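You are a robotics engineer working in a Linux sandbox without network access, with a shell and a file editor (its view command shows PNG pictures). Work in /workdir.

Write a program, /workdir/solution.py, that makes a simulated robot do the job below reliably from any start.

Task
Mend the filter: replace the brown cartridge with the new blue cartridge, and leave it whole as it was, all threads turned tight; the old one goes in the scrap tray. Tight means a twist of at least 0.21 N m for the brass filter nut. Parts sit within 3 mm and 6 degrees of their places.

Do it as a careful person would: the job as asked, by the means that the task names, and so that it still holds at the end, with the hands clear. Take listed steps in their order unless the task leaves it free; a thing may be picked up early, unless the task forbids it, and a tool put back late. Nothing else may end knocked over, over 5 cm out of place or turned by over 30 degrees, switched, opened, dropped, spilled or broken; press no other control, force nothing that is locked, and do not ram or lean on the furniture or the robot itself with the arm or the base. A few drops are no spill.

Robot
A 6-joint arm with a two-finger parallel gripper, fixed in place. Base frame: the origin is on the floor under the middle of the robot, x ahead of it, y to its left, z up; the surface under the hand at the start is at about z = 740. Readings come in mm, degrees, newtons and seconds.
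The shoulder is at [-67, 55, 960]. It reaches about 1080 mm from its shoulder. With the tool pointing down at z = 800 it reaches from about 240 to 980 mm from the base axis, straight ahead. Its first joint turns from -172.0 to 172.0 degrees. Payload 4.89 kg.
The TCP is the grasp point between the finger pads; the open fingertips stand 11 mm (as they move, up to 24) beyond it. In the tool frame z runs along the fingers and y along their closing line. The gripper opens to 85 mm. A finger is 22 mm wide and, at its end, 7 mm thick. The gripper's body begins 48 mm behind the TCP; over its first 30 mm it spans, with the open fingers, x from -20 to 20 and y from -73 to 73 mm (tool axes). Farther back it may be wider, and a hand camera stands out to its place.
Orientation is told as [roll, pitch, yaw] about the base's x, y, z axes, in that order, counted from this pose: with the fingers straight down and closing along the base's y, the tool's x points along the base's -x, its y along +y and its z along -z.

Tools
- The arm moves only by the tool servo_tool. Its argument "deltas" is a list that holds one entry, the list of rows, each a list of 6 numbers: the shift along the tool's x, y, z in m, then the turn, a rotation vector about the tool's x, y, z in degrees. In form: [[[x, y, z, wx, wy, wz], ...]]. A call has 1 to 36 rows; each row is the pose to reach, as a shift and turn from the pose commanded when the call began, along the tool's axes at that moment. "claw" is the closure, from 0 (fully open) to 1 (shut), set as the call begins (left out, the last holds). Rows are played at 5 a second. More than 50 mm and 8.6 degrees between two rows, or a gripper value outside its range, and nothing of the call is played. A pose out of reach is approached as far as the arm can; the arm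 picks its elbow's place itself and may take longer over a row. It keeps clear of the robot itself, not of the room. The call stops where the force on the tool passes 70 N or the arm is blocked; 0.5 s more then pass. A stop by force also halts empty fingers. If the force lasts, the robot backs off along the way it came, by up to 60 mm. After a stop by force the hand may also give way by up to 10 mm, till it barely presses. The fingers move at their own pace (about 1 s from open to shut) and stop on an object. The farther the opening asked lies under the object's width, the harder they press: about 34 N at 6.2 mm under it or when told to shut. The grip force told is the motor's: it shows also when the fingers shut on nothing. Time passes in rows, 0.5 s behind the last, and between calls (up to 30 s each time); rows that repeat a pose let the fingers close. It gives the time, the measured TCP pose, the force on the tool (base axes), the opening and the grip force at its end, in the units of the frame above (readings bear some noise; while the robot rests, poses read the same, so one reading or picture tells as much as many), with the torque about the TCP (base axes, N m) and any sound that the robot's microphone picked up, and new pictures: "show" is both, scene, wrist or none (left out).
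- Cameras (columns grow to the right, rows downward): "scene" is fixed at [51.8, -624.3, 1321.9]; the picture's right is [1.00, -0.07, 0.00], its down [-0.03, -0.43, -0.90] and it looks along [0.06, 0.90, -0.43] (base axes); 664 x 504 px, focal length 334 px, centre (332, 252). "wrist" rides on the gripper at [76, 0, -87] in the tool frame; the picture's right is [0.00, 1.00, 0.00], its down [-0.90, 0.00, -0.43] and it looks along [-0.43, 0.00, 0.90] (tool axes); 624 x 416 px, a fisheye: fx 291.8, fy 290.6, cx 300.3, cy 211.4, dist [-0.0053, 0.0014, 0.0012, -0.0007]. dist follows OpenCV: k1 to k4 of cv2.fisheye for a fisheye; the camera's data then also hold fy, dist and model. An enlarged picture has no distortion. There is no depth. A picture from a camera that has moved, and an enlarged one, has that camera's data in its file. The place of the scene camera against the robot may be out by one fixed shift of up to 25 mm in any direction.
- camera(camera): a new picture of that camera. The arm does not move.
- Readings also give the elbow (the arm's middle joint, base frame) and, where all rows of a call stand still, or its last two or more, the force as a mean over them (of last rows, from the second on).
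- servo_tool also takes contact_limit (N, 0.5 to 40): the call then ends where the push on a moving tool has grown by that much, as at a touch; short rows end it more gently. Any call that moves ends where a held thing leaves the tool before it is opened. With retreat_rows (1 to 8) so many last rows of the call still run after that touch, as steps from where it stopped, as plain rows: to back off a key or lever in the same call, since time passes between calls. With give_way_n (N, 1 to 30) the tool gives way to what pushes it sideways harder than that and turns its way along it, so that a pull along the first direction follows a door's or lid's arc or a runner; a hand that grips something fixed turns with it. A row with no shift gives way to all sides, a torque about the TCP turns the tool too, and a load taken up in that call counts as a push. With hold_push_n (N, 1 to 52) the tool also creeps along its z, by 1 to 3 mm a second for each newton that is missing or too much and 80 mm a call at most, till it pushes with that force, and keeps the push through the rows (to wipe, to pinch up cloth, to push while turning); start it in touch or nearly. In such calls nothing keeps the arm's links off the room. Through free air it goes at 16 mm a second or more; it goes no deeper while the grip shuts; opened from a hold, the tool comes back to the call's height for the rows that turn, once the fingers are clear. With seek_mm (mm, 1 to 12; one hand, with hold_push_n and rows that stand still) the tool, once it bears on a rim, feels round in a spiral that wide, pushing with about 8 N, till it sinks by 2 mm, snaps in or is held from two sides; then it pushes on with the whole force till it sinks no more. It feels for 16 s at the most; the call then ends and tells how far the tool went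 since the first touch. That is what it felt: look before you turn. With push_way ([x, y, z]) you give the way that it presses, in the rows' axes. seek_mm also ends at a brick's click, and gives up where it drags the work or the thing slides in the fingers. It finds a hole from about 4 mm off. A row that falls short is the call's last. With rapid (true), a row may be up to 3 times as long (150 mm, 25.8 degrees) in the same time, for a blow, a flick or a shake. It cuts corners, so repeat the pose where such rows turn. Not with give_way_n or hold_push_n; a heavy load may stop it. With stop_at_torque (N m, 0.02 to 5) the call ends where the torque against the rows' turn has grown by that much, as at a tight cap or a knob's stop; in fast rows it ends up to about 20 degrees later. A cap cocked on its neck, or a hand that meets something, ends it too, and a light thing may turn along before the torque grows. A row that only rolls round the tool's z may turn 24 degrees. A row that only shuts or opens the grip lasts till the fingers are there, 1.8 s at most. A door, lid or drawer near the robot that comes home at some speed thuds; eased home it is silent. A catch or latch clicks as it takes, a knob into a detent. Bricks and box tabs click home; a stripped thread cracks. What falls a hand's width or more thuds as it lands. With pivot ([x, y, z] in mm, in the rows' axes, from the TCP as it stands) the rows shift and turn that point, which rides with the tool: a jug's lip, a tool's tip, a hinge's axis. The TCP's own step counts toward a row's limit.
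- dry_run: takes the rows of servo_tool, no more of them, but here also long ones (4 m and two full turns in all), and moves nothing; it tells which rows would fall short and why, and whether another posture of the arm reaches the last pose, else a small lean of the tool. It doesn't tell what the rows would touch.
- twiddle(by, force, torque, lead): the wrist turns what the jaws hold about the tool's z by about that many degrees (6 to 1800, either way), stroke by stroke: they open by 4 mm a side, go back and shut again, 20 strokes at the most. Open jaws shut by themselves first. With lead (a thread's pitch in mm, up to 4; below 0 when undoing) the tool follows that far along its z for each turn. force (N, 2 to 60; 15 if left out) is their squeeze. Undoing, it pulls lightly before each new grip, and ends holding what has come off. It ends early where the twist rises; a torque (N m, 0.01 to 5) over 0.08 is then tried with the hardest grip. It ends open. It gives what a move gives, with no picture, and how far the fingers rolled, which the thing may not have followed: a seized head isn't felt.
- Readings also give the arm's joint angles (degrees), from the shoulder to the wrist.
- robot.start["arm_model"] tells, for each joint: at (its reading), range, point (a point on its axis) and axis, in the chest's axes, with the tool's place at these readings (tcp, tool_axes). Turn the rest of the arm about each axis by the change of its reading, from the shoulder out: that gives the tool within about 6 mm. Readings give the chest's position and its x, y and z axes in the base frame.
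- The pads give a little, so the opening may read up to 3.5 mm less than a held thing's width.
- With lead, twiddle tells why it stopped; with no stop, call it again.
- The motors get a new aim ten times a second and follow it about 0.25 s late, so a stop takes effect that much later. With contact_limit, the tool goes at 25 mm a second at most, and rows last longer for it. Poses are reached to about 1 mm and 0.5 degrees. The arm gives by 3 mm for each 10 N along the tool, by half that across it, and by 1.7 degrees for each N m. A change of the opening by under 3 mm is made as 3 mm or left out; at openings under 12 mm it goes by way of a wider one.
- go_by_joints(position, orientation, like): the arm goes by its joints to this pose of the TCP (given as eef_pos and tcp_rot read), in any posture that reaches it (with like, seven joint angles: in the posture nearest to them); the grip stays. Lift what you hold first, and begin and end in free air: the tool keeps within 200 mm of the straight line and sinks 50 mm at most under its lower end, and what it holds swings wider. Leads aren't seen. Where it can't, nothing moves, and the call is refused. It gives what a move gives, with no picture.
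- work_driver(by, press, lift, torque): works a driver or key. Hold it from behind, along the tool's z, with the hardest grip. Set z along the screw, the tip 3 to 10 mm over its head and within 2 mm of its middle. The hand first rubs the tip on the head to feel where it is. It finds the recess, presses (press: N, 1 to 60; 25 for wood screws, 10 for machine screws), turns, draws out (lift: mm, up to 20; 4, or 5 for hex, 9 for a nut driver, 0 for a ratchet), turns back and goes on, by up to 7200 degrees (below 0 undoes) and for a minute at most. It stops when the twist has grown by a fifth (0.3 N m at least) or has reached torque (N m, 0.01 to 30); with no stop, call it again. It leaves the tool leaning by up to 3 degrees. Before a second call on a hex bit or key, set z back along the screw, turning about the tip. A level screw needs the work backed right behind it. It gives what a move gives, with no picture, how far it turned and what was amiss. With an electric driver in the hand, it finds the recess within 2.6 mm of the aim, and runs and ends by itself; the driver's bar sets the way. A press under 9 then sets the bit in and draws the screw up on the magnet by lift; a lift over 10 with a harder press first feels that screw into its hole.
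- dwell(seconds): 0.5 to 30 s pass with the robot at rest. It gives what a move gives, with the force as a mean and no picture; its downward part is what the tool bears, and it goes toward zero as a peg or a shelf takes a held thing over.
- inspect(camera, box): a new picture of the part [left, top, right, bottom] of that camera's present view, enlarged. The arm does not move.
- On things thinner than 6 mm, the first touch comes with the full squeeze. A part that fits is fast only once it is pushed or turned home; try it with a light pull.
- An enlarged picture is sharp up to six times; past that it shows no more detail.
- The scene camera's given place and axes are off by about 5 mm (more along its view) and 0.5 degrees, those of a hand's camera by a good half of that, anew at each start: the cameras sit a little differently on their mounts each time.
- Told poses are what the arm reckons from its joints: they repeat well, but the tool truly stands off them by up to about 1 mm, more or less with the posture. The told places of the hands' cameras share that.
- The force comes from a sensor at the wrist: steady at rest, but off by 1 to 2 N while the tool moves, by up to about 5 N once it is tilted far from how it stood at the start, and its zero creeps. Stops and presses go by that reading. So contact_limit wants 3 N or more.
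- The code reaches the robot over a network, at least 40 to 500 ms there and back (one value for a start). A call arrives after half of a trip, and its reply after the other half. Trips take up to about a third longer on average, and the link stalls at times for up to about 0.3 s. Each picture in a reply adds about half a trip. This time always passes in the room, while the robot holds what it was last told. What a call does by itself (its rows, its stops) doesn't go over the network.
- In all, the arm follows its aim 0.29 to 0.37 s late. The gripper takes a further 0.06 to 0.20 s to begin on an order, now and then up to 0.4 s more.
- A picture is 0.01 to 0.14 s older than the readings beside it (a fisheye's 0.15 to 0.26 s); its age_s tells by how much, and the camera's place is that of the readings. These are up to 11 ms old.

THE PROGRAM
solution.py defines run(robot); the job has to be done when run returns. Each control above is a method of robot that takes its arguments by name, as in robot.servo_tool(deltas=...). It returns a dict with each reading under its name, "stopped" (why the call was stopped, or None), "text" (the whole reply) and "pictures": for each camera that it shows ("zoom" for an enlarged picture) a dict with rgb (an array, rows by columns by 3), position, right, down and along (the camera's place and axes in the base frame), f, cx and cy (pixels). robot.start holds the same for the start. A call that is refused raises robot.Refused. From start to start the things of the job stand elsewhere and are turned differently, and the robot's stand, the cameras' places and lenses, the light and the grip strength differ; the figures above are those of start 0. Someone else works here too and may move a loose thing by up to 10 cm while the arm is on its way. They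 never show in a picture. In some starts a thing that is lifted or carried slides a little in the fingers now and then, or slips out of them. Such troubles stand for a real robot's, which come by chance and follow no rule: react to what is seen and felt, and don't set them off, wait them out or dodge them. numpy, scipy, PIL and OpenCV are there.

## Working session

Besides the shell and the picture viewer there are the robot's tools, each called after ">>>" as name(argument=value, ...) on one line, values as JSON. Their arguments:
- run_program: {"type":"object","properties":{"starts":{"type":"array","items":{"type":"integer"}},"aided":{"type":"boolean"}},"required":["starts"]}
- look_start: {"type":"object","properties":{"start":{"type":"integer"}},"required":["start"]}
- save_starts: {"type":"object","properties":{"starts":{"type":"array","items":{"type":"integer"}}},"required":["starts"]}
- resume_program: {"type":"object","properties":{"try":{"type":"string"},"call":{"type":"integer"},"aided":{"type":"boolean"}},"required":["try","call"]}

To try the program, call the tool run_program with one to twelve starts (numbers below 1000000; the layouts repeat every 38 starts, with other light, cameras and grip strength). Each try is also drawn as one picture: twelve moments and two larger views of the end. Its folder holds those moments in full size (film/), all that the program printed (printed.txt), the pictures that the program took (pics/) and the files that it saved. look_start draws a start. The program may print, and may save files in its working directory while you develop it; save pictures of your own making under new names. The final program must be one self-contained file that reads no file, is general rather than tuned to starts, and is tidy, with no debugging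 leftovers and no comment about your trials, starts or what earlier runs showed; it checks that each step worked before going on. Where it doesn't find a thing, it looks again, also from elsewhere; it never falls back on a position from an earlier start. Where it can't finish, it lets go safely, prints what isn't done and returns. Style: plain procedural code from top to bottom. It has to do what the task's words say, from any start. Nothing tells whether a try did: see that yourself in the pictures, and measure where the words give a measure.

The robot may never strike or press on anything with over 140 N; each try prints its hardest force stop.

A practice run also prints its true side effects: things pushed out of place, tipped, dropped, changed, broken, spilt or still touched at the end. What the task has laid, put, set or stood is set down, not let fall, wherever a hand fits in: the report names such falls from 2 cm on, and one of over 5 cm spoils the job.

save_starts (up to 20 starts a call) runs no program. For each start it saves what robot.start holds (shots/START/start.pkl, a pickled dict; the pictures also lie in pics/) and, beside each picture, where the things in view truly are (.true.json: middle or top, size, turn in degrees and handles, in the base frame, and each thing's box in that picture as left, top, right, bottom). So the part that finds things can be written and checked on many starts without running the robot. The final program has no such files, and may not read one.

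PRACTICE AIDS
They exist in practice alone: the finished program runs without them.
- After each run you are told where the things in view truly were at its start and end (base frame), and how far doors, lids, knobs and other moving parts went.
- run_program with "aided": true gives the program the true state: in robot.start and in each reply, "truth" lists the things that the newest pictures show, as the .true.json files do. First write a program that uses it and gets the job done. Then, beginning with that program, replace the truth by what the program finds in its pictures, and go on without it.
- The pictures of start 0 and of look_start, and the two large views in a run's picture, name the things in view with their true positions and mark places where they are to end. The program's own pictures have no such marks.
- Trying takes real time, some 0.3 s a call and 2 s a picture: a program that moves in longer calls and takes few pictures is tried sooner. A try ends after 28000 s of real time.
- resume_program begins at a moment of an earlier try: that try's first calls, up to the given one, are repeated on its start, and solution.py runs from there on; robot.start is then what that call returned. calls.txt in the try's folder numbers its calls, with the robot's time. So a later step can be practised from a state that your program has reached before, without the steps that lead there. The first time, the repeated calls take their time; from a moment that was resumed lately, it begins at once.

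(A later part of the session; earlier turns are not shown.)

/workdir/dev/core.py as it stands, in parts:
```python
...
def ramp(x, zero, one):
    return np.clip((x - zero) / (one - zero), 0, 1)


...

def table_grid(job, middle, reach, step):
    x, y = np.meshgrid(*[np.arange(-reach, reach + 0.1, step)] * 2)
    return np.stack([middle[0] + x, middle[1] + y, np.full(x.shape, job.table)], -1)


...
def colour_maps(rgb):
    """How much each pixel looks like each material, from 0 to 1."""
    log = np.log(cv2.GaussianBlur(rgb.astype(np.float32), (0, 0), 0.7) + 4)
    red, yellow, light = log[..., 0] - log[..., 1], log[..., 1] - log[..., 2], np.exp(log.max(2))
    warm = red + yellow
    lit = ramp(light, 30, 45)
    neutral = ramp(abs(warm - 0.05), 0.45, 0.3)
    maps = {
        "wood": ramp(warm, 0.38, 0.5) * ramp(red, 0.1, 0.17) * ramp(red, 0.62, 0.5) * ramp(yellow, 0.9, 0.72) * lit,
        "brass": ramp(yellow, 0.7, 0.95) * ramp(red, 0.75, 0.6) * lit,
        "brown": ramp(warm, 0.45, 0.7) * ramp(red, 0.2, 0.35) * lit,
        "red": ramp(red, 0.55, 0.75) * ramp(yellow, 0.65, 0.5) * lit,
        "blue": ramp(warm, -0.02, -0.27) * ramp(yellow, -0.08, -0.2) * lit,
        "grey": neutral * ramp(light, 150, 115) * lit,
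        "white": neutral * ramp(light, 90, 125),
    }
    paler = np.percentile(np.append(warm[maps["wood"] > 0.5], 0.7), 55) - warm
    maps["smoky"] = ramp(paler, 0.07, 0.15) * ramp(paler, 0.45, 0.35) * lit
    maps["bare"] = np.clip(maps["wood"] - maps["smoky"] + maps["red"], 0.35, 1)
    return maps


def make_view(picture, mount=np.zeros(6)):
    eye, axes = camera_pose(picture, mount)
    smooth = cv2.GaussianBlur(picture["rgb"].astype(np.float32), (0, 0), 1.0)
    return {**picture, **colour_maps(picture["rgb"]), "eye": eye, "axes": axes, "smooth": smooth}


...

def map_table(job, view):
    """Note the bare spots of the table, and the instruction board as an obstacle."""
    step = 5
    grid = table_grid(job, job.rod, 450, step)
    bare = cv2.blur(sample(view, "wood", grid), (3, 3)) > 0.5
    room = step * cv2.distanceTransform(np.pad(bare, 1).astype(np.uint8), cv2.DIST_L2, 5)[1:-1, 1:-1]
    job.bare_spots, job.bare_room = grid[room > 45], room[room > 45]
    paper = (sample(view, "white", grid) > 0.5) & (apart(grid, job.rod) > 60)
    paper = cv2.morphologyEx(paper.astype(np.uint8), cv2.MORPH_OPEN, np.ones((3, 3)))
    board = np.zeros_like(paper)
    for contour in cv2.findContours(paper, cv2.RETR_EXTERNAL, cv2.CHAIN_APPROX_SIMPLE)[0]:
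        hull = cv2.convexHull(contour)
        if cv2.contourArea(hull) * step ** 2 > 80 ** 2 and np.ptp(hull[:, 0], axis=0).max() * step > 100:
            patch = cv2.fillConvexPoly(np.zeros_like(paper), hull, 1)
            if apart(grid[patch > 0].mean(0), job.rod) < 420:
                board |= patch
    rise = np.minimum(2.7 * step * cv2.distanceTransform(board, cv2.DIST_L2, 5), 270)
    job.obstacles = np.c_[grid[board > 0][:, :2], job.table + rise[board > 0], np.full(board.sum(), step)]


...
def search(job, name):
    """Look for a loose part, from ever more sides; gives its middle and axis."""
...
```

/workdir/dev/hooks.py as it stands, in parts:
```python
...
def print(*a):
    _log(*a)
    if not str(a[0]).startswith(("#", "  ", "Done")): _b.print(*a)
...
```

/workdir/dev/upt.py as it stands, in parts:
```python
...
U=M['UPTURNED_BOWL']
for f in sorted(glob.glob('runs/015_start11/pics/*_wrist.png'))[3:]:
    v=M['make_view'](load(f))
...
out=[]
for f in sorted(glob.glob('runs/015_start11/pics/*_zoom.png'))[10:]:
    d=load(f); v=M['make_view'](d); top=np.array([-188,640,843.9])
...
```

View /workdir/runs/023_start94/film.png

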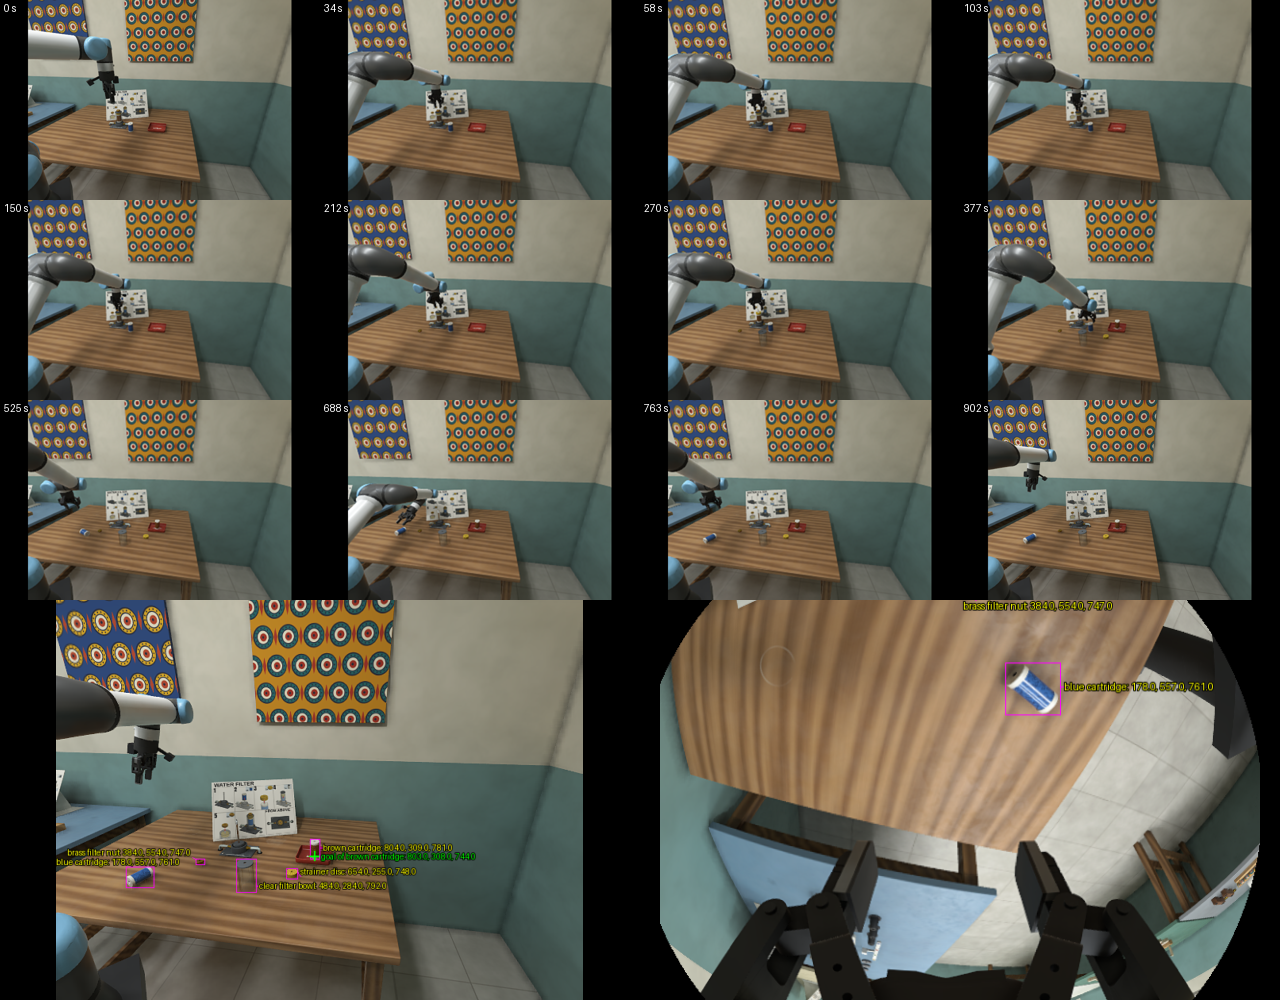

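```bash
cd /workdir && sed -n '290,306p;380,446p' runs/023_start94/log.txt | grep -v SPOT | cut -c1-230; cat dev/hooks.py | head -80
```

```text
   GUESS blue cartridge [266.  659.  760.6] False
#278 484.0 travel<lookout<check_guess p[270.0, 668.3, 939.5] r[-0.2, 0.1, 61.5] F[0.2, 0.1, 0.1] Tz0.01 g66.1/0.1
#279 pic look<lookout<check_guess
#280 pic close_up<see_lying<check_guess
   FALLEN mid [267.27 660.69 761.06] axis [ 0.56 -0.83  0.  ] found 0.99
   GUESSED (array([267.31, 660.76, 760.77]), array([-0.56,  0.83,  0.  ])) true [267.0, 661.0, 761.0] 90 -146.0
The blue cartridge has fallen over.
#283 490.1 travel<take_fallen<locate p[257.3, 676.9, 940.1] r[-0.2, 59.8, 123.5] F[-2.7, 0.1, -0.9] Tz0.3 g66.1/0.2
#285 496.1 take_fallen<locate<grasp p[256.1, 676.1, 832.1] r[0.7, 60.1, 124.7] F[-2.5, 0.3, -0.7] Tz0.29 g66.1/0.1
#286 497.5 set_opening<take_fallen<locate p[256.1, 676.1, 832.2] r[0.7, 60.1, 124.7] F[-2.64, 0.3, -0.69] Tz0.29 g66.1/0.0
#287 499.1 settle<take_fallen<locate p[256.8, 677.1, 808.1] r[-0.3, 59.9, 123.8] F[-2.7, 0.4, -0.7] Tz0.3 g66.1/0.0
#288 504.1 take_fallen<locate<grasp p[256.3, 677.0, 763.1] r[-0.3, 59.9, 123.3] F[-2.3, 0.3, -0.6] Tz0.26 g66.1/0.0
#289 506.3 set_opening<close_on<take_fallen p[256.3, 677.0, 763.0] r[-0.3, 59.9, 123.3] F[-2.5, 0.21, -0.82] Tz0.26 g40.3/35.1
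#291 510.8 put_fallen<locate<grasp p[256.0, 677.7, 830.9] r[-0.3, 59.9, 123.3] F[-2.8, 0.3, -2.3] Tz0.29 g40.3/35.4
#294 515.1 put_fallen<locate<grasp p[251.2, 663.2, 864.8] r[0.2, -29.9, 142.9] F[0.6, 0.4, 0.1] Tz0.05 g29.9/0.1 heard: thud stopped in row 13: the held thing left the tool; the commanded pose is now the measured one
Trying again: the blue cartridge slipped out of the fingers.
#295 517.2 set_opening<back_off<bring p[251.1, 663.3, 864.8] r[0.3, -29.8, 142.8] F[0.37, 0.41, 0.11] Tz0.04 g66.1/0.1
   UNDER 0.010
   GUESSED (array([249.54, 666.03, 776.72]), array([0., 0., 1.])) true [250.0, 665.0, 777.0] 0 -156.0
#380 651.2 settle<grasp<bring p[250.1, 665.6, 845.3] r[-0.3, -14.8, 108.1] F[0.6, -0.2, 0.8] Tz0.01 g66.1/0.1
#381 652.6 settle<grasp<bring p[250.0, 666.2, 845.5] r[0.0, -15.2, 108.0] F[0.9, -0.2, 0.8] Tz0.03 g66.1/0.1
#382 656.0 grasp<bring<run p[249.2, 666.3, 814.2] r[0.0, -15.2, 108.0] F[0.7, 0.0, 1.0] Tz0.03 g66.1/0.1
#383 pic close_up<see_standing<grasp
   FIT fit_part<see_standing<grasp<bring top [249.68 666.07 814.06] d [ 0.14  0.04 -0.54] swing 0.00 found 0.99 cpu 0.0 true blue cart [250.0, 665.0, 777.0] tilt 0 yaw -156.0
#384 658.7 set_opening<close_on<grasp p[249.2, 666.3, 814.3] r[0.4, -14.9, 107.9] F[0.48, -0.05, 1.12] Tz0.03 g41.5/34.4
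#386 663.3 lift<lift<bring p[248.2, 665.9, 991.8] r[0.4, -14.9, 107.9] F[0.7, 0.1, -0.4] Tz0.02 g41.5/35.2
#387 pic close_up<see_held<lift
   FIT fit_part<see_held<lift<lift top [248.38 665.52 991.76] d [ 0.07 -0.03 -0.35] swing 0.12 found 0.96 cpu 0.0 true blue cart [248.0, 665.0, 955.0] tilt 0 yaw -156.0
#389 666.3 travel<thread_on<bring p[341.2, 632.6, 992.6] r[0.2, -15.0, 86.7] F[0.3, 0.0, 1.0] Tz0.02 g29.9/0.0 heard: thud stopped in row 6: the held thing left the tool; the commanded pose is now the measured one
Trying again: the blue cartridge slipped out of the fingers.
#390 668.2 set_opening<back_off<bring p[341.3, 632.6, 992.6] r[0.1, -14.9, 86.8] F[0.61, -0.07, 0.96] Tz0.02 g66.1/0.0
#391 669.6 back_off<bring<run p[341.3, 632.6, 992.6] r[0.1, -14.9, 86.8] F[0.61, -0.07, 0.95] Tz0.03 g66.1/0.1
#394 672.4 travel<lookout<search p[323.4, 607.9, 969.9] r[0.1, -15.0, 54.8] F[0.5, 0.0, 1.5] Tz0.01 g66.1/0.1
#395 pic look<lookout<search
   LYING [([251.0, 618.0, 761.0], 0.68), ([239.0, 586.0, 761.0], 0.0), ([239.0, 586.0, 761.0], 0.0)]
   GUESS blue cartridge [251.23 618.18 760.6 ] False
#398 675.8 travel<lookout<check_guess p[256.3, 626.9, 939.7] r[-0.2, 0.1, 60.8] F[0.2, -0.1, -0.2] Tz0.01 g66.1/0.0
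#399 pic look<lookout<check_guess
#400 pic close_up<see_lying<check_guess
   FALLEN mid [252.89 617.43 760.7 ] axis [-0.88 -0.48  0.01] found 0.97
   GUESSED (array([252.84, 617.35, 761.07]), array([0.88, 0.48, 0.  ])) true [253.0, 618.0, 761.0] 90 -62.0
The blue cartridge has fallen over.
#403 681.5 travel<take_fallen<locate p[270.4, 625.9, 939.2] r[0.5, 60.1, 29.1] F[-3.4, 1.4, -3.2] Tz0.39 g66.1/0.0
#405 687.5 take_fallen<locate<grasp p[270.1, 627.5, 833.5] r[0.5, 60.2, 29.1] F[-2.6, 1.5, -3.1] Tz0.36 g66.1/0.1
#406 688.9 set_opening<take_fallen<locate p[270.1, 627.5, 833.6] r[0.5, 60.2, 29.1] F[-2.72, 1.4, -2.84] Tz0.36 g66.1/0.0
#407 690.5 settle<take_fallen<locate p[269.5, 626.6, 807.5] r[-0.4, 60.0, 28.3] F[-2.8, 1.4, -3.2] Tz0.38 g66.1/0.2
#408 691.9 settle<take_fallen<locate p[271.0, 626.7, 808.6] r[-0.4, 59.9, 28.3] F[-3.1, 1.7, -3.3] Tz0.42 g66.1/0.0
#409 693.3 settle<take_fallen<locate p[269.6, 626.9, 808.2] r[0.8, 59.8, 29.0] F[-3.1, 1.7, -3.2] Tz0.41 g66.1/0.1
#410 694.6 settle<take_fallen<locate p[270.0, 626.5, 807.5] r[-0.6, 60.1, 28.3] F[-2.8, 1.9, -3.1] Tz0.41 g66.1/0.0
#411 699.4 take_fallen<locate<grasp p[270.1, 626.8, 763.6] r[-0.2, 59.6, 28.2] F[-2.9, 1.7, -2.7] Tz0.41 g66.1/0.0
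#412 701.4 set_opening<close_on<take_fallen p[270.2, 626.9, 763.6] r[0.7, 59.8, 28.9] F[-2.76, 1.83, -2.84] Tz0.4 g41.5/34.5
#414 704.4 put_fallen<locate<grasp p[270.1, 626.8, 803.2] r[0.3, 60.1, 28.6] F[-2.9, 1.7, -3.6] Tz0.39 g26.7/0.0 stopped in row 9: the held thing left the tool; the commanded pose is now the measured one
Trying again: the blue cartridge slipped out of the fingers.
#415 706.8 set_opening<back_off<bring p[270.1, 626.9, 803.3] r[0.4, 60.1, 28.6] F[-2.86, 1.9, -3.61] Tz0.4 g66.4/0.1
#417 711.2 back_off<bring<run p[270.1, 627.3, 939.0] r[0.4, 60.1, 28.6] F[-2.8, 1.6, -3.6] Tz0.35 g66.4/0.1
#420 715.4 travel<lookout<search p[270.0, 609.1, 970.2] r[0.0, -15.1, 58.8] F[0.6, -0.3, 1.1] Tz0.01 g66.4/0.1
#421 pic look<lookout<search
   LYING [([252.0, 617.0, 761.0], 1.0), ([240.0, 589.0, 761.0], 0.0), ([240.0, 589.0, 761.0], 0.0)]
   GUESS blue cartridge [251.65 617.2  760.6 ] False
#424 718.5 travel<lookout<check_guess p[256.5, 625.7, 939.9] r[0.1, 0.1, 60.9] F[-0.2, -0.1, 0.0] Tz0.02 g66.4/0.1
#425 pic look<lookout<check_guess
#426 pic close_up<see_lying<check_guess
   FALLEN mid [252.29 617.82 759.82] axis [-0.89 -0.46  0.01] found 0.97
   GUESSED (array([252.13, 617.54, 761.09]), array([0.89, 0.46, 0.  ])) true [253.0, 618.0, 760.0] 90 -63.0
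The blue cartridge has fallen over.
#429 724.4 travel<take_fallen<locate p[268.9, 626.8, 939.2] r[-0.3, 60.1, 27.3] F[-3.3, 1.8, -3.3] Tz0.44 g66.4/0.0
#431 730.4 take_fallen<locate<grasp p[270.0, 626.8, 832.7] r[-0.2, 60.1, 27.4] F[-2.9, 1.8, -3.1] Tz0.42 g66.4/0.1
#432 731.8 set_opening<take_fallen<locate p[270.0, 626.7, 832.8] r[-0.2, 60.1, 27.4] F[-2.85, 1.58, -3.05] Tz0.41 g66.4/0.0
#433 733.3 settle<take_fallen<locate p[269.9, 626.5, 808.4] r[0.2, 59.6, 27.8] F[-2.5, 1.6, -3.1] Tz0.37 g66.4/0.0
#434 734.7 settle<take_fallen<locate p[269.2, 627.2, 808.5] r[-0.2, 60.1, 27.4] F[-2.8, 1.9, -3.4] Tz0.42 g66.4/0.1
#435 736.1 settle<take_fallen<locate p[269.4, 625.7, 807.3] r[-0.2, 60.1, 27.4] F[-2.6, 1.8, -3.3] Tz0.4 g66.4/0.0
#436 737.5 settle<take_fallen<locate p[269.4, 627.3, 808.5] r[-0.2, 60.1, 27.4] F[-2.6, 1.9, -3.3] Tz0.4 g66.4/0.1
#437 742.4 take_fallen<locate<grasp p[269.2, 627.3, 763.2] r[1.1, 59.8, 28.6] F[-2.7, 1.5, -2.7] Tz0.38 g66.4/0.1
#438 744.4 set_opening<close_on<take_fallen p[269.2, 627.3, 763.3] r[1.2, 59.8, 28.6] F[-2.85, 1.65, -2.74] Tz0.38 g40.9/33.2
#440 749.0 put_fallen<locate<grasp p[268.8, 627.2, 831.2] r[1.1, 59.8, 28.6] F[-2.6, 1.8, -4.9] Tz0.38 g40.9/33.9
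#443 753.7 put_fallen<locate<grasp p[259.0, 658.7, 860.6] r[10.8, -21.7, 127.0] F[0.1, 0.3, -0.6] Tz0.02 g30.4/0.0 stopped in row 15: the held thing left the tool; the commanded pose is now the measured one
Trying again: the blue cartridge slipped out of the fingers.
#444 755.7 set_opening<back_off<bring p[258.9, 658.8, 860.3] r[10.8, -21.6, 127.0] F[0.05, 0.48, -0.59] Tz0.04 g66.4/0.1


# ================= development logging (not part of the final program)
import sys as _sys, time as _time
np.set_printoptions(precision=2, suppress=True, linewidth=220)
_T = {}
import builtins as _b
_LOG = []
def _log(*a):
    line = " ".join(str(x) for x in a); _LOG.append(line)
    with open("log.txt", "a") as f: f.write(line + "\n")
def print(*a):
    _log(*a)
    if not str(a[0]).startswith(("#", "  ", "Done")): _b.print(*a)
_J = []
def _truth(r):
    for t in r.get("truth", []) or []:
        if "centre" in t: _T[t["name"]] = t
_NAMES = {NUT: "brass filter nut", BOWL: "clear filter bowl", DISC: "strainer disc", OLD: OLD, NEW: NEW}
def _who(n=2, k=3):
    f = _sys._getframe(n); out = []
    while f and len(out) < k:
        if not f.f_code.co_name.startswith(("_", "<")) and f.f_code.co_name not in ("move","play"): out.append(f.f_code.co_name)
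        f = f.f_back
    return "<".join(out)
class _Bot:
    def __init__(s, r): s.r = r; s.start = r.start; s.Refused = r.Refused; s.n = 0; _truth(r.start)
    def __getattr__(s, name):
        f = getattr(s.r, name)
        def _call(**kw):
            r = f(**kw); s.n += 1; _truth(r)
            if name == "servo_tool":
                extra = [l for l in r["text"].split("\n") if l.split(":")[0] not in ("time","eef_pos","tcp_rot","wrist_force","wrist_torque","finger_gap","grasp_force","joint angles","elbow","chest position","chest axes","mean force","joints allow a turn about the tool's z of")]
                extra = [l.replace("the force on the tool changed by as much as was asked; the commanded pose now lies on the row's line, as far along as the tool got","touch")[:200] for l in extra]
                print(f"#{s.n} {r['time']} {_who()} p{r['eef_pos']} r{r['tcp_rot']} F{r.get('mean force', r['wrist_force'])} Tz{r['wrist_torque'][2]} g{r['finger_gap']}/{r['grasp_force']}", *extra)
            elif name == "dry_run" and "would fall short" in r: print(f"#{s.n} dry", r["text"][:120])
            elif name in ("camera", "inspect"): print(f"#{s.n} pic {_who()}")
            return r
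        return _call
_fit = fit_part
def fit_part(view, edges, top, axis, shifts, *a):
    t0 = _time.process_time(); r = _fit(view, edges, top, axis, shifts, *a)
    best = min(_T.values(), key=lambda t: np.linalg.norm(np.array(t["centre"]) + [0, 0, t["size"][2] / 2] - r[0]), default=None)
    tr = f"true {best['name'][:9]} {best['centre']} tilt {best['tilt']} yaw {best['yaw']}" if best else ""
    print(f"   FIT {_who(1,4)} top {r[0]} d {r[0]-top} swing {np.degrees(np.arccos(min(1,r[1]@axis))):.2f} found {r[2]:.2f} cpu {_time.process_time()-t0:.1f} {tr}")
    return r
_bs = best_spot
def best_spot(job, view, looks, middle, reach):
    r = _bs(job, view, looks, middle, reach); print(f"   SPOT {looks[0][0]}/{looks[0][1]} {r[0]} {r[1]:.2f}"); return r
_ls = lying_spots
def lying_spots(job, view, part, middle, reach):
    r = _ls(job, view, part, middle, reach); print("   LYING", [(s.round().tolist(), round(float(c), 2)) for s, c in r]); return r
_cg = check_guess
def check_guess(job, name, spot, standing, *a):
    print("   GUESS", name, spot, standing); r = _cg(job, name, spot, standing, *a); t = _T.get(_NAMES[name], {})
    print("   GUESSED", r, "true", t.get("centre"), t.get("tilt"), t.get("yaw")); return r
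_ff = fit_fallen
def fit_fallen(view, part, *a):
    r = _ff(view, part, *a); print(f"   FALLEN mid {r[0] - part.height / 2 * r[1]} axis {r[1]} found {r[2]:.2f}"); return r
_su = shows_underside
def shows_underside(job, top):
    view = close_up(job, top, 22, 0)
    inner, outer = (sample(view, "smooth", circle(top, radius)).mean(1) + 5 for radius in (5.3, 6.4))
    v = np.mean(abs(np.log(inner / outer))); print(f"   UNDER {v:.3f}"); return v > 0.06
_mf = measure_filter
def measure_filter(job):
    _mf(job); print("   CAL mount", job.mount, "rod", job.rod, "heading", job.heading, "board pts", len(job.obstacles))
_run = run
def run(robot):
    _run(_Bot(robot))
```

```bash
cd /workdir && grep -h "CAL" runs/02[0-3]_*/log.txt | sed 's/.*board pts//' | sort -n | tr '\n' ' '; ls runs/023_start94/pics | head -12
```

```text
 3891  4048  4104  4124  4160  4243  4284  4646  5119  5306  5387  5471  5525  5683  5721  5767  6322  6342  6350  6424  6581  6637  6644  6646  6649  6752  6777  6801  6895  6941  6990  7031  7201  7283  7489  7503  7561  7630  7637  7927  7967  8001  8018  8083  8354  8378  9201  14335 000_scene.json
000_scene.png
000_wrist.json
000_wrist.png
004_wrist.json
004_wrist.png
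008_zoom.json
008_zoom.png
012_zoom.json
012_zoom.png
016_zoom.json
016_zoom.png
```

```bash
cd /workdir && cat dev/lib.py | head -40; cat > dev/boardmap.py <<'EOF'
import sys, json, glob, numpy as np, cv2, runpy, re
from types import SimpleNamespace
from PIL import Image
G = runpy.run_path('/workdir/dev/core.py')
def load(p):
    d = json.load(open(p.replace('.png', '.json'))); d['rgb'] = np.array(Image.open(p).convert('RGB')); return d
tiles = []
for run in sys.argv[2:]:
    log = open(run + '/log.txt').read()
    rod = np.array([float(x) for x in re.search(r'rod \[([^\]]*)\]', log).group(1).split()])
    pics = sorted(glob.glob(run + '/pics/*_wrist.png')); z = sorted(glob.glob(run + '/pics/*_zoom.png'))[0]
    pics = [p for p in pics if p.split('/')[-1] < z.split('/')[-1]]
    pic = load(pics[1])
    view = G['make_view'](pic)
    job = SimpleNamespace(rod=rod, table=740.0)
    G['map_table'](job, view)
    grid = G['table_grid'](job, rod, 450, 5)
    img = G['sample'](view, 'smooth', grid).clip(0, 255).astype(np.uint8)
    ov = img.copy()
    for x, y, h, _ in job.obstacles:
        c, r = int(round((x - rod[0] + 450) / 5)), int(round((y - rod[1] + 450) / 5))
        ov[r, c] = (255, 255 - min(255, int(h - 740)), 0) if h - 740 < 220 else (255, 0, 255)
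    t = np.hstack([img[::-1], ov[::-1]]); t = cv2.resize(t, None, fx=1.0, fy=1.0)
    cv2.putText(t, run.split('_')[-1] + f" {len(job.obstacles)}", (2, 12), 0, 0.4, (0, 255, 0))
    tiles.append(t)
cols = 4
while len(tiles) % cols: tiles.append(0 * tiles[0])
Image.fromarray(np.vstack([np.hstack(tiles[i:i + cols]) for i in range(0, len(tiles), cols)])).save(sys.argv[1])
EOF
python3 dev/boardmap.py dev/v.png runs/023_* runs/022_*
```

```text
import numpy as np, cv2
from scipy.spatial.transform import Rotation as Rot
R0 = np.diag([-1.0, 1.0, -1.0])
np.set_printoptions(precision=2, suppress=True)
S = {}
def pose(r):
    return np.array(r["eef_pos"], float), Rot.from_euler("xyz", r["tcp_rot"], degrees=True).as_matrix() @ R0
def ori(yaw, pitch=0):
    return Rot.from_euler("xyz", [0, pitch, yaw], degrees=True).as_matrix() @ R0
def note(r, tag="", cmd=None):
    S["r"] = r
    p,R=pose(r)
    S["cmd"] = cmd if cmd is not None and not r["stopped"] else (p,R)
    e=p-S["cmd"][0]; w=Rot.from_matrix(R@S["cmd"][1].T).as_rotvec(degrees=True)
    print(tag, "t", r["time"], "p", r["eef_pos"], r["tcp_rot"], "e",e,w, "F", r.get("mean force",r["wrist_force"]), "T", r["wrist_torque"], "gap", r["finger_gap"], r["grasp_force"], "STOP "+str(r["stopped"])[:60] if r["stopped"] else "")
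    extra=[l for l in r["text"].split("\n") if l.split(":")[0] not in ("time","eef_pos","tcp_rot","wrist_force","wrist_torque","finger_gap","grasp_force","joint angles","elbow","chest position","chest axes","mean force","joints allow a turn about the tool's z of")]
    extra=[l for l in extra if not l.startswith("stopped in")]
    if extra: print("     ", extra)
    return r
def move(robot, p, R=None, step=40, turn=8, tag="move", hold=2, **kw):
    p0, Ra = S["cmd"]
    if R is None: R = Ra
    p=np.array(p,float)
    d = Ra.T @ (p - p0)
    w = Rot.from_matrix(Ra.T @ R).as_rotvec(degrees=True)
    n = int(max(1, np.ceil(np.linalg.norm(d) / step), np.ceil(np.linalg.norm(w) / turn)))
    if n > 33:
        f = 33 / n
        rows = [list(d * f * k / 33 / 1000) + list(w * f * k / 33) for k in range(1, 34)]
        r=note(robot.servo_tool(deltas=[rows], **kw), tag, (p0+(p-p0)*f, Ra@Rot.from_rotvec(w*f,degrees=True).as_matrix()))
        if r["stopped"]: return r
        return move(robot, p, R, step, turn, tag, hold, **kw)
    rows = [list(d * k / n / 1000) + list(w * k / n) for k in range(1, n + 1)]
    rows += [rows[-1]] * hold
    return note(robot.servo_tool(deltas=[rows], **kw), tag, (p,R))
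def roll(robot, by, dz=0, step=20, **kw):
    p0, Ra = S["cmd"]
    n=int(np.ceil(abs(by)/step))
    rows=[[0,0,dz*k/n/1000,0,0,by*k/n] for k in range(1,n+1)]
    rows += [rows[-1]] * 2
```

View /workdir/dev/v.png

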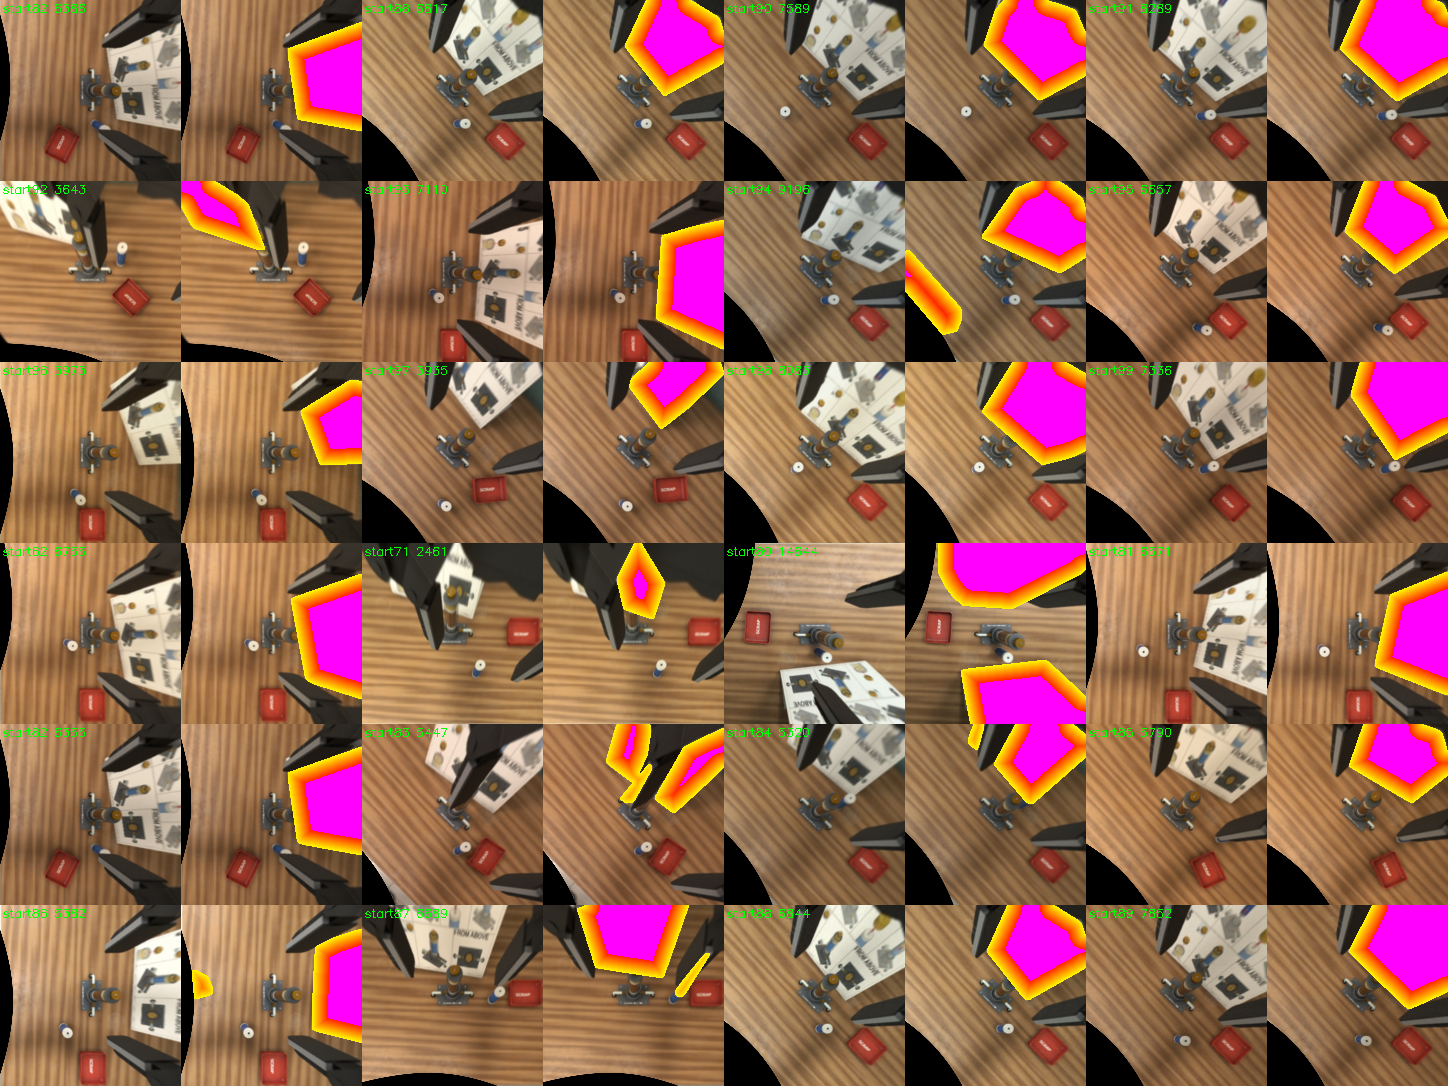

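```bash
cd /workdir && cat > dev/boardstat.py <<'EOF'
import sys, json, glob, numpy as np, cv2, runpy, re
from types import SimpleNamespace
from PIL import Image
G = runpy.run_path('/workdir/dev/core.py')
sample, apart = G['sample'], G['apart']
def load(p):
    d = json.load(open(p.replace('.png', '.json'))); d['rgb'] = np.array(Image.open(p).convert('RGB')); return d
rows = []
for run in sys.argv[1:]:
    try:
        log = open(run + '/log.txt').read()
        rod = np.array([float(x) for x in re.search(r'rod \[([^\]]*)\]', log).group(1).split()])
    except Exception: continue
    pics = sorted(glob.glob(run + '/pics/*_wrist.png')); z = sorted(glob.glob(run + '/pics/*_zoom.png'))[0]
    pics = [p for p in pics if p.split('/')[-1] < z.split('/')[-1]]
    if len(pics) < 2: continue
    view = G['make_view'](load(pics[1]))
    job = SimpleNamespace(rod=rod, table=740.0); step = 5
    grid = G['table_grid'](job, rod, 450, 5)
    sm = sample(view, 'smooth', grid) + 4
    warm = np.log(sm[..., 0] / sm[..., 2]); wood = sample(view, 'wood', grid)
    ww = np.median(warm[wood > 0.5])
    paper = (sample(view, "white", grid) > 0.5) & (apart(grid, job.rod) > 60)
    paper = cv2.morphologyEx(paper.astype(np.uint8), cv2.MORPH_OPEN, np.ones((3, 3)))
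    for contour in cv2.findContours(paper, cv2.RETR_EXTERNAL, cv2.CHAIN_APPROX_SIMPLE)[0]:
        hull = cv2.convexHull(contour)
        if cv2.contourArea(hull) * step ** 2 > 80 ** 2 and np.ptp(hull[:, 0], axis=0).max() * step > 100:
            patch = cv2.fillConvexPoly(np.zeros_like(paper), hull, 1) > 0
            if apart(grid[patch].mean(0), job.rod) < 420:
                rows.append((np.mean(sample(view, 'grey', grid)[patch]), np.mean(wood[patch]), np.median(warm[patch & (paper > 0)]), ww, patch.sum(), run[5:]))
rows.sort(key=lambda r: -r[1])
for r in rows[:32]: print("grey %.2f wood %.2f warm %.2f woodwarm %.2f n %d %s" % r)
print(len(rows))
EOF
python3 dev/boardstat.py runs/01[3-9]_* runs/02*
```

```text
grey 0.00 wood 0.39 warm 0.38 woodwarm 0.60 n 4967 017_start42
grey 0.00 wood 0.27 warm 0.39 woodwarm 0.66 n 462 017_start44
grey 0.00 wood 0.25 warm 0.40 woodwarm 0.66 n 404 015_start32
grey 0.00 wood 0.24 warm 0.40 woodwarm 0.61 n 1724 016_start35
grey 0.00 wood 0.24 warm 0.39 woodwarm 0.69 n 352 021_start78
grey 0.01 wood 0.23 warm 0.39 woodwarm 0.60 n 840 020_start61
grey 0.48 wood 0.21 warm 0.15 woodwarm 0.75 n 464 022_start83
grey 0.00 wood 0.19 warm 0.38 woodwarm 0.62 n 598 018_start55
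grey 0.00 wood 0.17 warm 0.39 woodwarm 0.65 n 336 013_start14
grey 0.24 wood 0.16 warm 0.15 woodwarm 0.71 n 5097 020_start63
grey 0.08 wood 0.16 warm 0.38 woodwarm 0.56 n 2436 023_start94
grey 0.00 wood 0.15 warm 0.38 woodwarm 0.59 n 1371 021_start77
grey 0.00 wood 0.14 warm 0.38 woodwarm 0.57 n 3527 018_start54
grey 0.50 wood 0.14 warm 0.17 woodwarm 0.76 n 444 022_start87
grey 0.18 wood 0.14 warm 0.11 woodwarm 0.69 n 4686 021_start78
grey 0.00 wood 0.12 warm 0.38 woodwarm 0.57 n 1866 016_start37
grey 0.00 wood 0.12 warm 0.38 woodwarm 0.62 n 460 022_start86
grey 0.13 wood 0.11 warm 0.13 woodwarm 0.80 n 3643 023_start92
grey 0.01 wood 0.11 warm 0.36 woodwarm 0.59 n 1527 015_start31
grey 0.01 wood 0.11 warm 0.36 woodwarm 0.59 n 1524 016_start31
grey 0.09 wood 0.11 warm 0.01 woodwarm 0.69 n 6940 017_start43
grey 0.02 wood 0.10 warm 0.36 woodwarm 0.59 n 7935 022_start80
grey 0.19 wood 0.09 warm 0.15 woodwarm 0.70 n 4918 017_start46
grey 0.23 wood 0.08 warm 0.11 woodwarm 0.66 n 5026 022_start84
grey 0.11 wood 0.08 warm 0.07 woodwarm 0.60 n 5737 020_start61
grey 0.36 wood 0.08 warm 0.13 woodwarm 0.68 n 924 015_start28
grey 0.16 wood 0.07 warm 0.19 woodwarm 0.80 n 3973 023_start96
grey 0.31 wood 0.07 warm 0.11 woodwarm 0.70 n 935 021_start64
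grey 0.14 wood 0.07 warm 0.19 woodwarm 0.76 n 3677 015_start25
grey 0.48 wood 0.07 warm 0.18 woodwarm 0.76 n 426 015_start11
grey 0.06 wood 0.07 warm 0.18 woodwarm 0.75 n 1919 022_start83
grey 0.23 wood 0.07 warm 0.12 woodwarm 0.72 n 2471 021_start71
160
```

```bash
cd /workdir && sed -i 's/rows.sort(key=lambda r: -r\[1\])/rows.sort(key=lambda r: -r[2])/' dev/boardstat.py && python3 dev/boardstat.py runs/01[3-9]_* runs/02* | sed -n '12,30p'; ls shots | wc -l
```

```text
grey 0.00 wood 0.12 warm 0.38 woodwarm 0.62 n 460 022_start86
grey 0.00 wood 0.39 warm 0.38 woodwarm 0.60 n 4967 017_start42
grey 0.01 wood 0.11 warm 0.36 woodwarm 0.59 n 1527 015_start31
grey 0.01 wood 0.11 warm 0.36 woodwarm 0.59 n 1524 016_start31
grey 0.02 wood 0.10 warm 0.36 woodwarm 0.59 n 7935 022_start80
grey 0.15 wood 0.05 warm 0.30 woodwarm 0.87 n 7527 013_start15
grey 0.16 wood 0.05 warm 0.26 woodwarm 0.83 n 4044 020_start108
grey 0.15 wood 0.06 warm 0.26 woodwarm 0.81 n 5790 022_start85
grey 0.14 wood 0.06 warm 0.25 woodwarm 0.79 n 7110 023_start93
grey 0.26 wood 0.03 warm 0.24 woodwarm 0.82 n 3823 018_start59
grey 0.18 wood 0.05 warm 0.23 woodwarm 0.78 n 7686 015_start30
grey 0.18 wood 0.05 warm 0.23 woodwarm 0.78 n 7706 016_start30
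grey 0.15 wood 0.06 warm 0.23 woodwarm 0.78 n 6657 023_start95
grey 0.14 wood 0.05 warm 0.22 woodwarm 0.76 n 6245 022_start87
grey 0.13 wood 0.05 warm 0.22 woodwarm 0.76 n 6523 016_start11
grey 0.12 wood 0.05 warm 0.22 woodwarm 0.76 n 6523 015_start11
grey 0.12 wood 0.07 warm 0.21 woodwarm 0.76 n 6803 021_start62
grey 0.12 wood 0.06 warm 0.21 woodwarm 0.76 n 6771 020_start62
grey 0.12 wood 0.06 warm 0.21 woodwarm 0.76 n 6755 022_start62
40
```

```bash
cd /workdir && cp dev/core.py dev/core_v5.py && python3 - <<'EOF'
s = open('dev/core.py').read()
s = s.replace('''    maps["bare"] = np.clip(''', '''    maps["paper"] = ramp(paler, 0.35, 0.45) * maps["white"]
    maps["bare"] = np.clip(''')
s = s.replace('''paper = (sample(view, "white", grid) > 0.5)''', '''paper = (sample(view, "paper", grid) > 0.5)''')
open('dev/core.py', 'w').write(s)
EOF
cat > dev/boardcmp.py <<'EOF'
import sys, json, glob, numpy as np, cv2, runpy, re
from types import SimpleNamespace
from PIL import Image
A = runpy.run_path('/workdir/dev/core_v5.py'); B = runpy.run_path('/workdir/dev/core.py')
def load(p):
    d = json.load(open(p.replace('.png', '.json'))); d['rgb'] = np.array(Image.open(p).convert('RGB')); return d
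for run in sys.argv[1:]:
    try:
        log = open(run + '/log.txt').read()
        rod = np.array([float(x) for x in re.search(r'rod \[([^\]]*)\]', log).group(1).split()])
    except Exception: continue
    pics = sorted(glob.glob(run + '/pics/*_wrist.png')); z = sorted(glob.glob(run + '/pics/*_zoom.png'))[0]
    pics = [p for p in pics if p.split('/')[-1] < z.split('/')[-1]]
    if len(pics) < 2: continue
    n = []
    for G in (A, B):
        job = SimpleNamespace(rod=rod, table=740.0); G['map_table'](job, G['make_view'](load(pics[1]))); n.append(len(job.obstacles))
    if abs(n[0] - n[1]) > 0.03 * n[0] or n[1] < 2500: print(run, n)
EOF
python3 dev/boardcmp.py runs/01[3-9]_* runs/02*
```

```text
runs/013_start14 [8256, 7810]
runs/014_start17 [6762, 6375]
runs/015_start31 [5934, 4353]
runs/015_start32 [3620, 2918]
runs/016_start31 [5932, 4354]
runs/016_start33 [2701, 2581]
runs/016_start35 [8579, 6764]
runs/016_start37 [6078, 3736]
runs/017_start33 [2725, 2628]
runs/017_start42 [11521, 6474]
runs/017_start43 [7241, 6575]
runs/017_start44 [6932, 6339]
runs/017_start46 [5221, 4917]
runs/018_start40 [3427, 3750]
runs/018_start52 [6435, 6237]
runs/018_start54 [7967, 3736]
runs/018_start55 [7591, 6904]
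runs/020_start61 [7282, 6325]
runs/021_start71 [2471, 2447]
runs/021_start77 [7878, 6235]
runs/021_start78 [5450, 5054]
runs/022_start71 [2461, 2428]
runs/022_start80 [14644, 6621]
runs/022_start84 [5320, 4987]
runs/022_start86 [5382, 4830]
runs/023_start94 [9196, 6658]
```

```bash
cd /workdir && grep -v '^#' runs/023_start97/log.txt | grep -v SPOT | cut -c1-190 | grep -n -B14 -A6 "strainer disc has fallen" | head -70; cat runs/023_start92/printed.txt | head -40
```

```text
109-   LYING [([227.0, 756.0, 768.0], 0.12), ([171.0, 696.0, 768.0], 0.04), ([147.0, 564.0, 768.0], 0.0)]
110-   GUESS bowl [187.  689.  739.3] True
111-   FIT fit_part<see_standing<hover_over<check_guess top [185.52 690.59 844.06] d [-1.48  1.59 -0.24] swing 0.00 found 1.00 cpu 0.1 true clear fil [185.0, 691.0, 792.0] tilt 0 yaw -172.0
112-   GUESSED (array([185.52, 690.59, 791.56]), array([0., 0., 1.])) true [185.0, 691.0, 792.0] 0 -172.0
113-   FIT fit_part<see_standing<grasp<bring top [185.52 690.75 844.15] d [-0.    0.17 -0.15] swing 0.00 found 1.00 cpu 0.0 true clear fil [185.0, 691.0, 792.0] tilt 0 yaw -172.0
114-   FIT fit_part<see_held<lift<lift top [ 185.78  690.22 1022.22] d [ 0.5  -0.16 -0.08] swing 0.08 found 0.99 cpu 0.0 true clear fil [185.0, 690.0, 970.0] tilt 0 yaw -172.0
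115-   FIT fit_part<see_held<stand_down<park top [ 264.73  425.39 1022.48] d [-0.03 -0.01 -0.24] swing 0.07 found 0.99 cpu 0.0 true clear fil [264.0, 426.0, 971.0] tilt 0 yaw 165.0
116-   FIT fit_part<see_standing<stand_down<park top [264.24 425.77 844.24] d [-0.49  0.18  0.06] swing 0.00 found 1.00 cpu 0.0 true clear fil [264.0, 426.0, 792.0] tilt 0 yaw 165.0
117-Done: take off the bowl.
118-   GUESS strainer disc [485.1  625.49 739.3 ] True
119-   FIT fit_part<see_standing<hover_over<check_guess top [483.92 625.16 871.58] d [-1.17 -0.32 -2.72] swing 0.00 found 0.34 cpu 0.0 true brown car [485.0, 626.0, 822.0] tilt 0 yaw -46.0
120-   FIT fit_part<see_standing<hover_over<check_guess top [489.25 632.73 890.09] d [ 4.15  7.24 15.79] swing 0.00 found 0.33 cpu 0.2 true strainer  [487.0, 627.0, 899.0] tilt 29 yaw -47.0
121-   FALLEN mid [487.6  627.08 897.59] axis [0.42 0.27 0.87] found 1.00
122-   GUESSED (array([487.6 , 627.08, 897.59]), array([0.42, 0.27, 0.87])) true [487.0, 627.0, 899.0] 29 -47.0
123:The strainer disc has fallen over.
124-   LYING [([179.0, 685.0, 761.0], 0.98), ([299.0, 585.0, 761.0], 0.6), ([295.0, 573.0, 761.0], 0.0)]
125-   GUESS strainer disc [184.  691.  739.3] True
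126-   FIT fit_part<see_standing<hover_over<check_guess top [184.67 693.3  754.85] d [ 0.67  2.3  -0.45] swing 0.00 found 1.00 cpu 0.1 true strainer  [184.0, 694.0, 748.0] tilt 0 yaw -6.0
127-   UNDER 0.007
128-   GUESSED (array([184.67, 693.3 , 746.85]), array([0., 0., 1.])) true [184.0, 694.0, 748.0] 0 -6.0
129-   FIT fit_part<see_standing<grasp<bring top [185.26 693.64 754.73] d [ 0.6   0.34 -0.57] swing 0.00 found 0.97 cpu 0.0 true strainer  [184.0, 694.0, 748.0] tilt 0 yaw -6.0
Trying again: the brown cartridge slipped out of the fingers.
The brown cartridge has fallen over.
The brown cartridge has fallen over.
Trying again: INJECTED drop of bowl beside the rod.
The bowl has fallen over.
The bowl has fallen over.
The nut is down and took 0.47 N m.
The filter is mended.
```

```bash
cd /workdir && grep -v SPOT runs/023_start97/log.txt | cut -c1-190 | grep -n -A32 "Done: take off the nut" | head -50; echo; grep -n "Done\|Trying\|fallen over" runs/023_start92/log.txt; grep -o "^#[0-9]* [0-9.]* [a-z_]*<[a-z_]*" runs/023_start92/log.txt | awk '{print $3}' | sort | uniq -c | sort -rn | head -6; grep -c "dry" runs/023_start92/log.txt
```

```text
95:Done: take off the nut.
96-   GUESS bowl [485.1  625.49 739.3 ] True
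97-#97 168.3 travel<hover_over<check_guess p[320.1, 586.4, 939.5] r[-0.2, -0.1, 45.6] F[1.0, 0.4, -0.2] Tz-0.01 g52.4/0.0
98-#99 170.5 travel<hover_over<check_guess p[485.5, 626.7, 939.2] r[0.0, -14.9, 45.6] F[0.3, -0.6, 0.7] Tz0.02 g85.1/0.0
99-#100 172.4 hover_over<check_guess<check_guess p[485.0, 624.9, 916.0] r[0.0, -14.9, 45.6] F[0.4, -0.6, 0.8] Tz0.04 g85.1/0.1
100-#101 pic close_up<see_standing<hover_over
101-   FIT fit_part<see_standing<hover_over<check_guess top [485.1  625.3  880.09] d [ 0.   -0.19 -0.21] swing 0.00 found 0.86 cpu 0.0 true clear fil [484.0, 626.0, 828.0] tilt 0 yaw -45.0
102-   GUESSED (array([485.1 , 625.3 , 827.59]), array([0., 0., 1.])) true [484.0, 626.0, 828.0] 0 -45.0
103-#102 173.7 settle<grasp<bring p[485.1, 625.8, 904.1] r[0.0, -14.9, 45.6] F[0.8, -0.3, 0.6] Tz0.02 g85.1/0.0
104-#103 174.8 settle<grasp<bring p[485.1, 626.0, 902.9] r[0.0, -14.9, 45.6] F[0.9, -0.6, 0.1] Tz0.04 g85.1/0.1
105-#104 178.0 grasp<bring<run p[485.0, 624.7, 871.4] r[-0.1, -15.6, 45.6] F[1.1, -0.8, 0.7] Tz0.08 g85.1/0.0
106-#105 179.7 set_opening<close_on<grasp p[484.9, 624.8, 871.7] r[0.0, -15.6, 45.6] F[1.02, -0.61, 1.17] Tz0.07 g58.0/38.7
107-#107 186.5 feel_to<lift<lift p[484.9, 625.4, 1012.8] r[-0.1, -15.5, 45.6] F[1.0, -0.4, -0.4] Tz0.04 g58.0/38.4
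108-#108 pic close_up<see_held<lift
109-   FIT fit_part<see_held<lift<lift top [ 485.53  625.13 1021.59] d [ 0.19 -0.74  0.19] swing 0.14 found 0.98 cpu 0.0 true clear fil [485.0, 626.0, 970.0] tilt 0 yaw -45.0
110-#109 188.2 travel<lift<bring p[452.0, 602.7, 1013.7] r[0.0, -15.6, 46.1] F[0.8, -0.1, -0.7] Tz0.04 g58.0/39.1
111-#110 189.7 set_opening<release<lift p[452.0, 602.7, 1013.7] r[0.0, -15.5, 46.1] F[0.88, -0.06, 0.05] Tz0.04 g85.1/0.1
112-Trying again: INJECTED drop of bowl beside the rod.
113-#111 190.9 set_opening<back_off<bring p[452.0, 602.7, 1013.7] r[0.0, -15.5, 46.1] F[0.94, -0.03, 0.21] Tz0.04 g85.1/0.1
114-#112 192.0 back_off<bring<run p[452.0, 602.7, 1013.7] r[0.0, -15.5, 46.1] F[0.96, -0.02, 0.21] Tz0.03 g85.1/0.1
115-   GUESS bowl [485.1  625.49 739.3 ] True
116-#115 193.7 travel<hover_over<check_guess p[485.4, 625.6, 939.9] r[0.4, -15.3, 45.5] F[1.3, -0.4, 0.9] Tz0.06 g85.1/0.1
117-#116 195.6 hover_over<check_guess<check_guess p[485.5, 625.7, 916.1] r[0.0, -14.9, 45.6] F[1.3, 0.1, 1.1] Tz0.05 g85.1/0.0
118-#117 pic close_up<see_standing<hover_over
119-   FIT fit_part<see_standing<hover_over<check_guess top [485.   625.81 874.25] d [-0.1   0.32 -6.05] swing 0.00 found 0.42 cpu 0.0 true strainer  [484.0, 625.0, 867.0] tilt 0 yaw -47.0
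120-#118 pic close_up<see_standing<hover_over
121-   FIT fit_part<see_standing<hover_over<check_guess top [492.74 633.74 885.77] d [7.64 8.25 5.47] swing 0.00 found 0.44 cpu 0.2 true strainer  [484.0, 625.0, 867.0] tilt 0 yaw -47.0
122-#119 pic close_up<see_cocked<check_guess
123-   FALLEN mid [495.81 639.6  851.56] axis [-0.28 -0.25  0.93] found 0.43
124-   GUESSED None true [411.0, 595.0, 788.0] 115 -75.0
125-#121 197.9 travel<lookout<search p[484.8, 626.0, 939.3] r[0.0, -14.9, 45.6] F[1.1, -0.6, -0.3] Tz0.06 g85.1/0.1
126-#123 199.5 travel<lookout<search p[432.0, 580.9, 969.3] r[-0.3, -14.9, 46.2] F[1.0, -0.2, 0.4] Tz0.03 g85.1/0.0
127-#124 pic look<lookout<search

106:Done: take off the nut.
134:Done: take off the bowl.
163:Done: take off the strainer disc.
183:Trying again: the brown cartridge slipped out of the fingers.
220:The brown cartridge has fallen over.
259:The brown cartridge has fallen over.
310:Done: put the brown cartridge in the scrap tray.
347:Done: fit the blue cartridge.
379:Done: refit the strainer disc.
401:Trying again: INJECTED drop of bowl beside the rod.
1009:The bowl has fallen over.
1065:The bowl has fallen over.
1111:Done: refit the bowl.
1191:Done: screw the nut tight.
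     72 travel<hover_over
     43 travel<lookout
     43 hover_over<check_guess
     29 set_opening<close_on
     28 set_opening<release
     21 roll<unscrew
319
```

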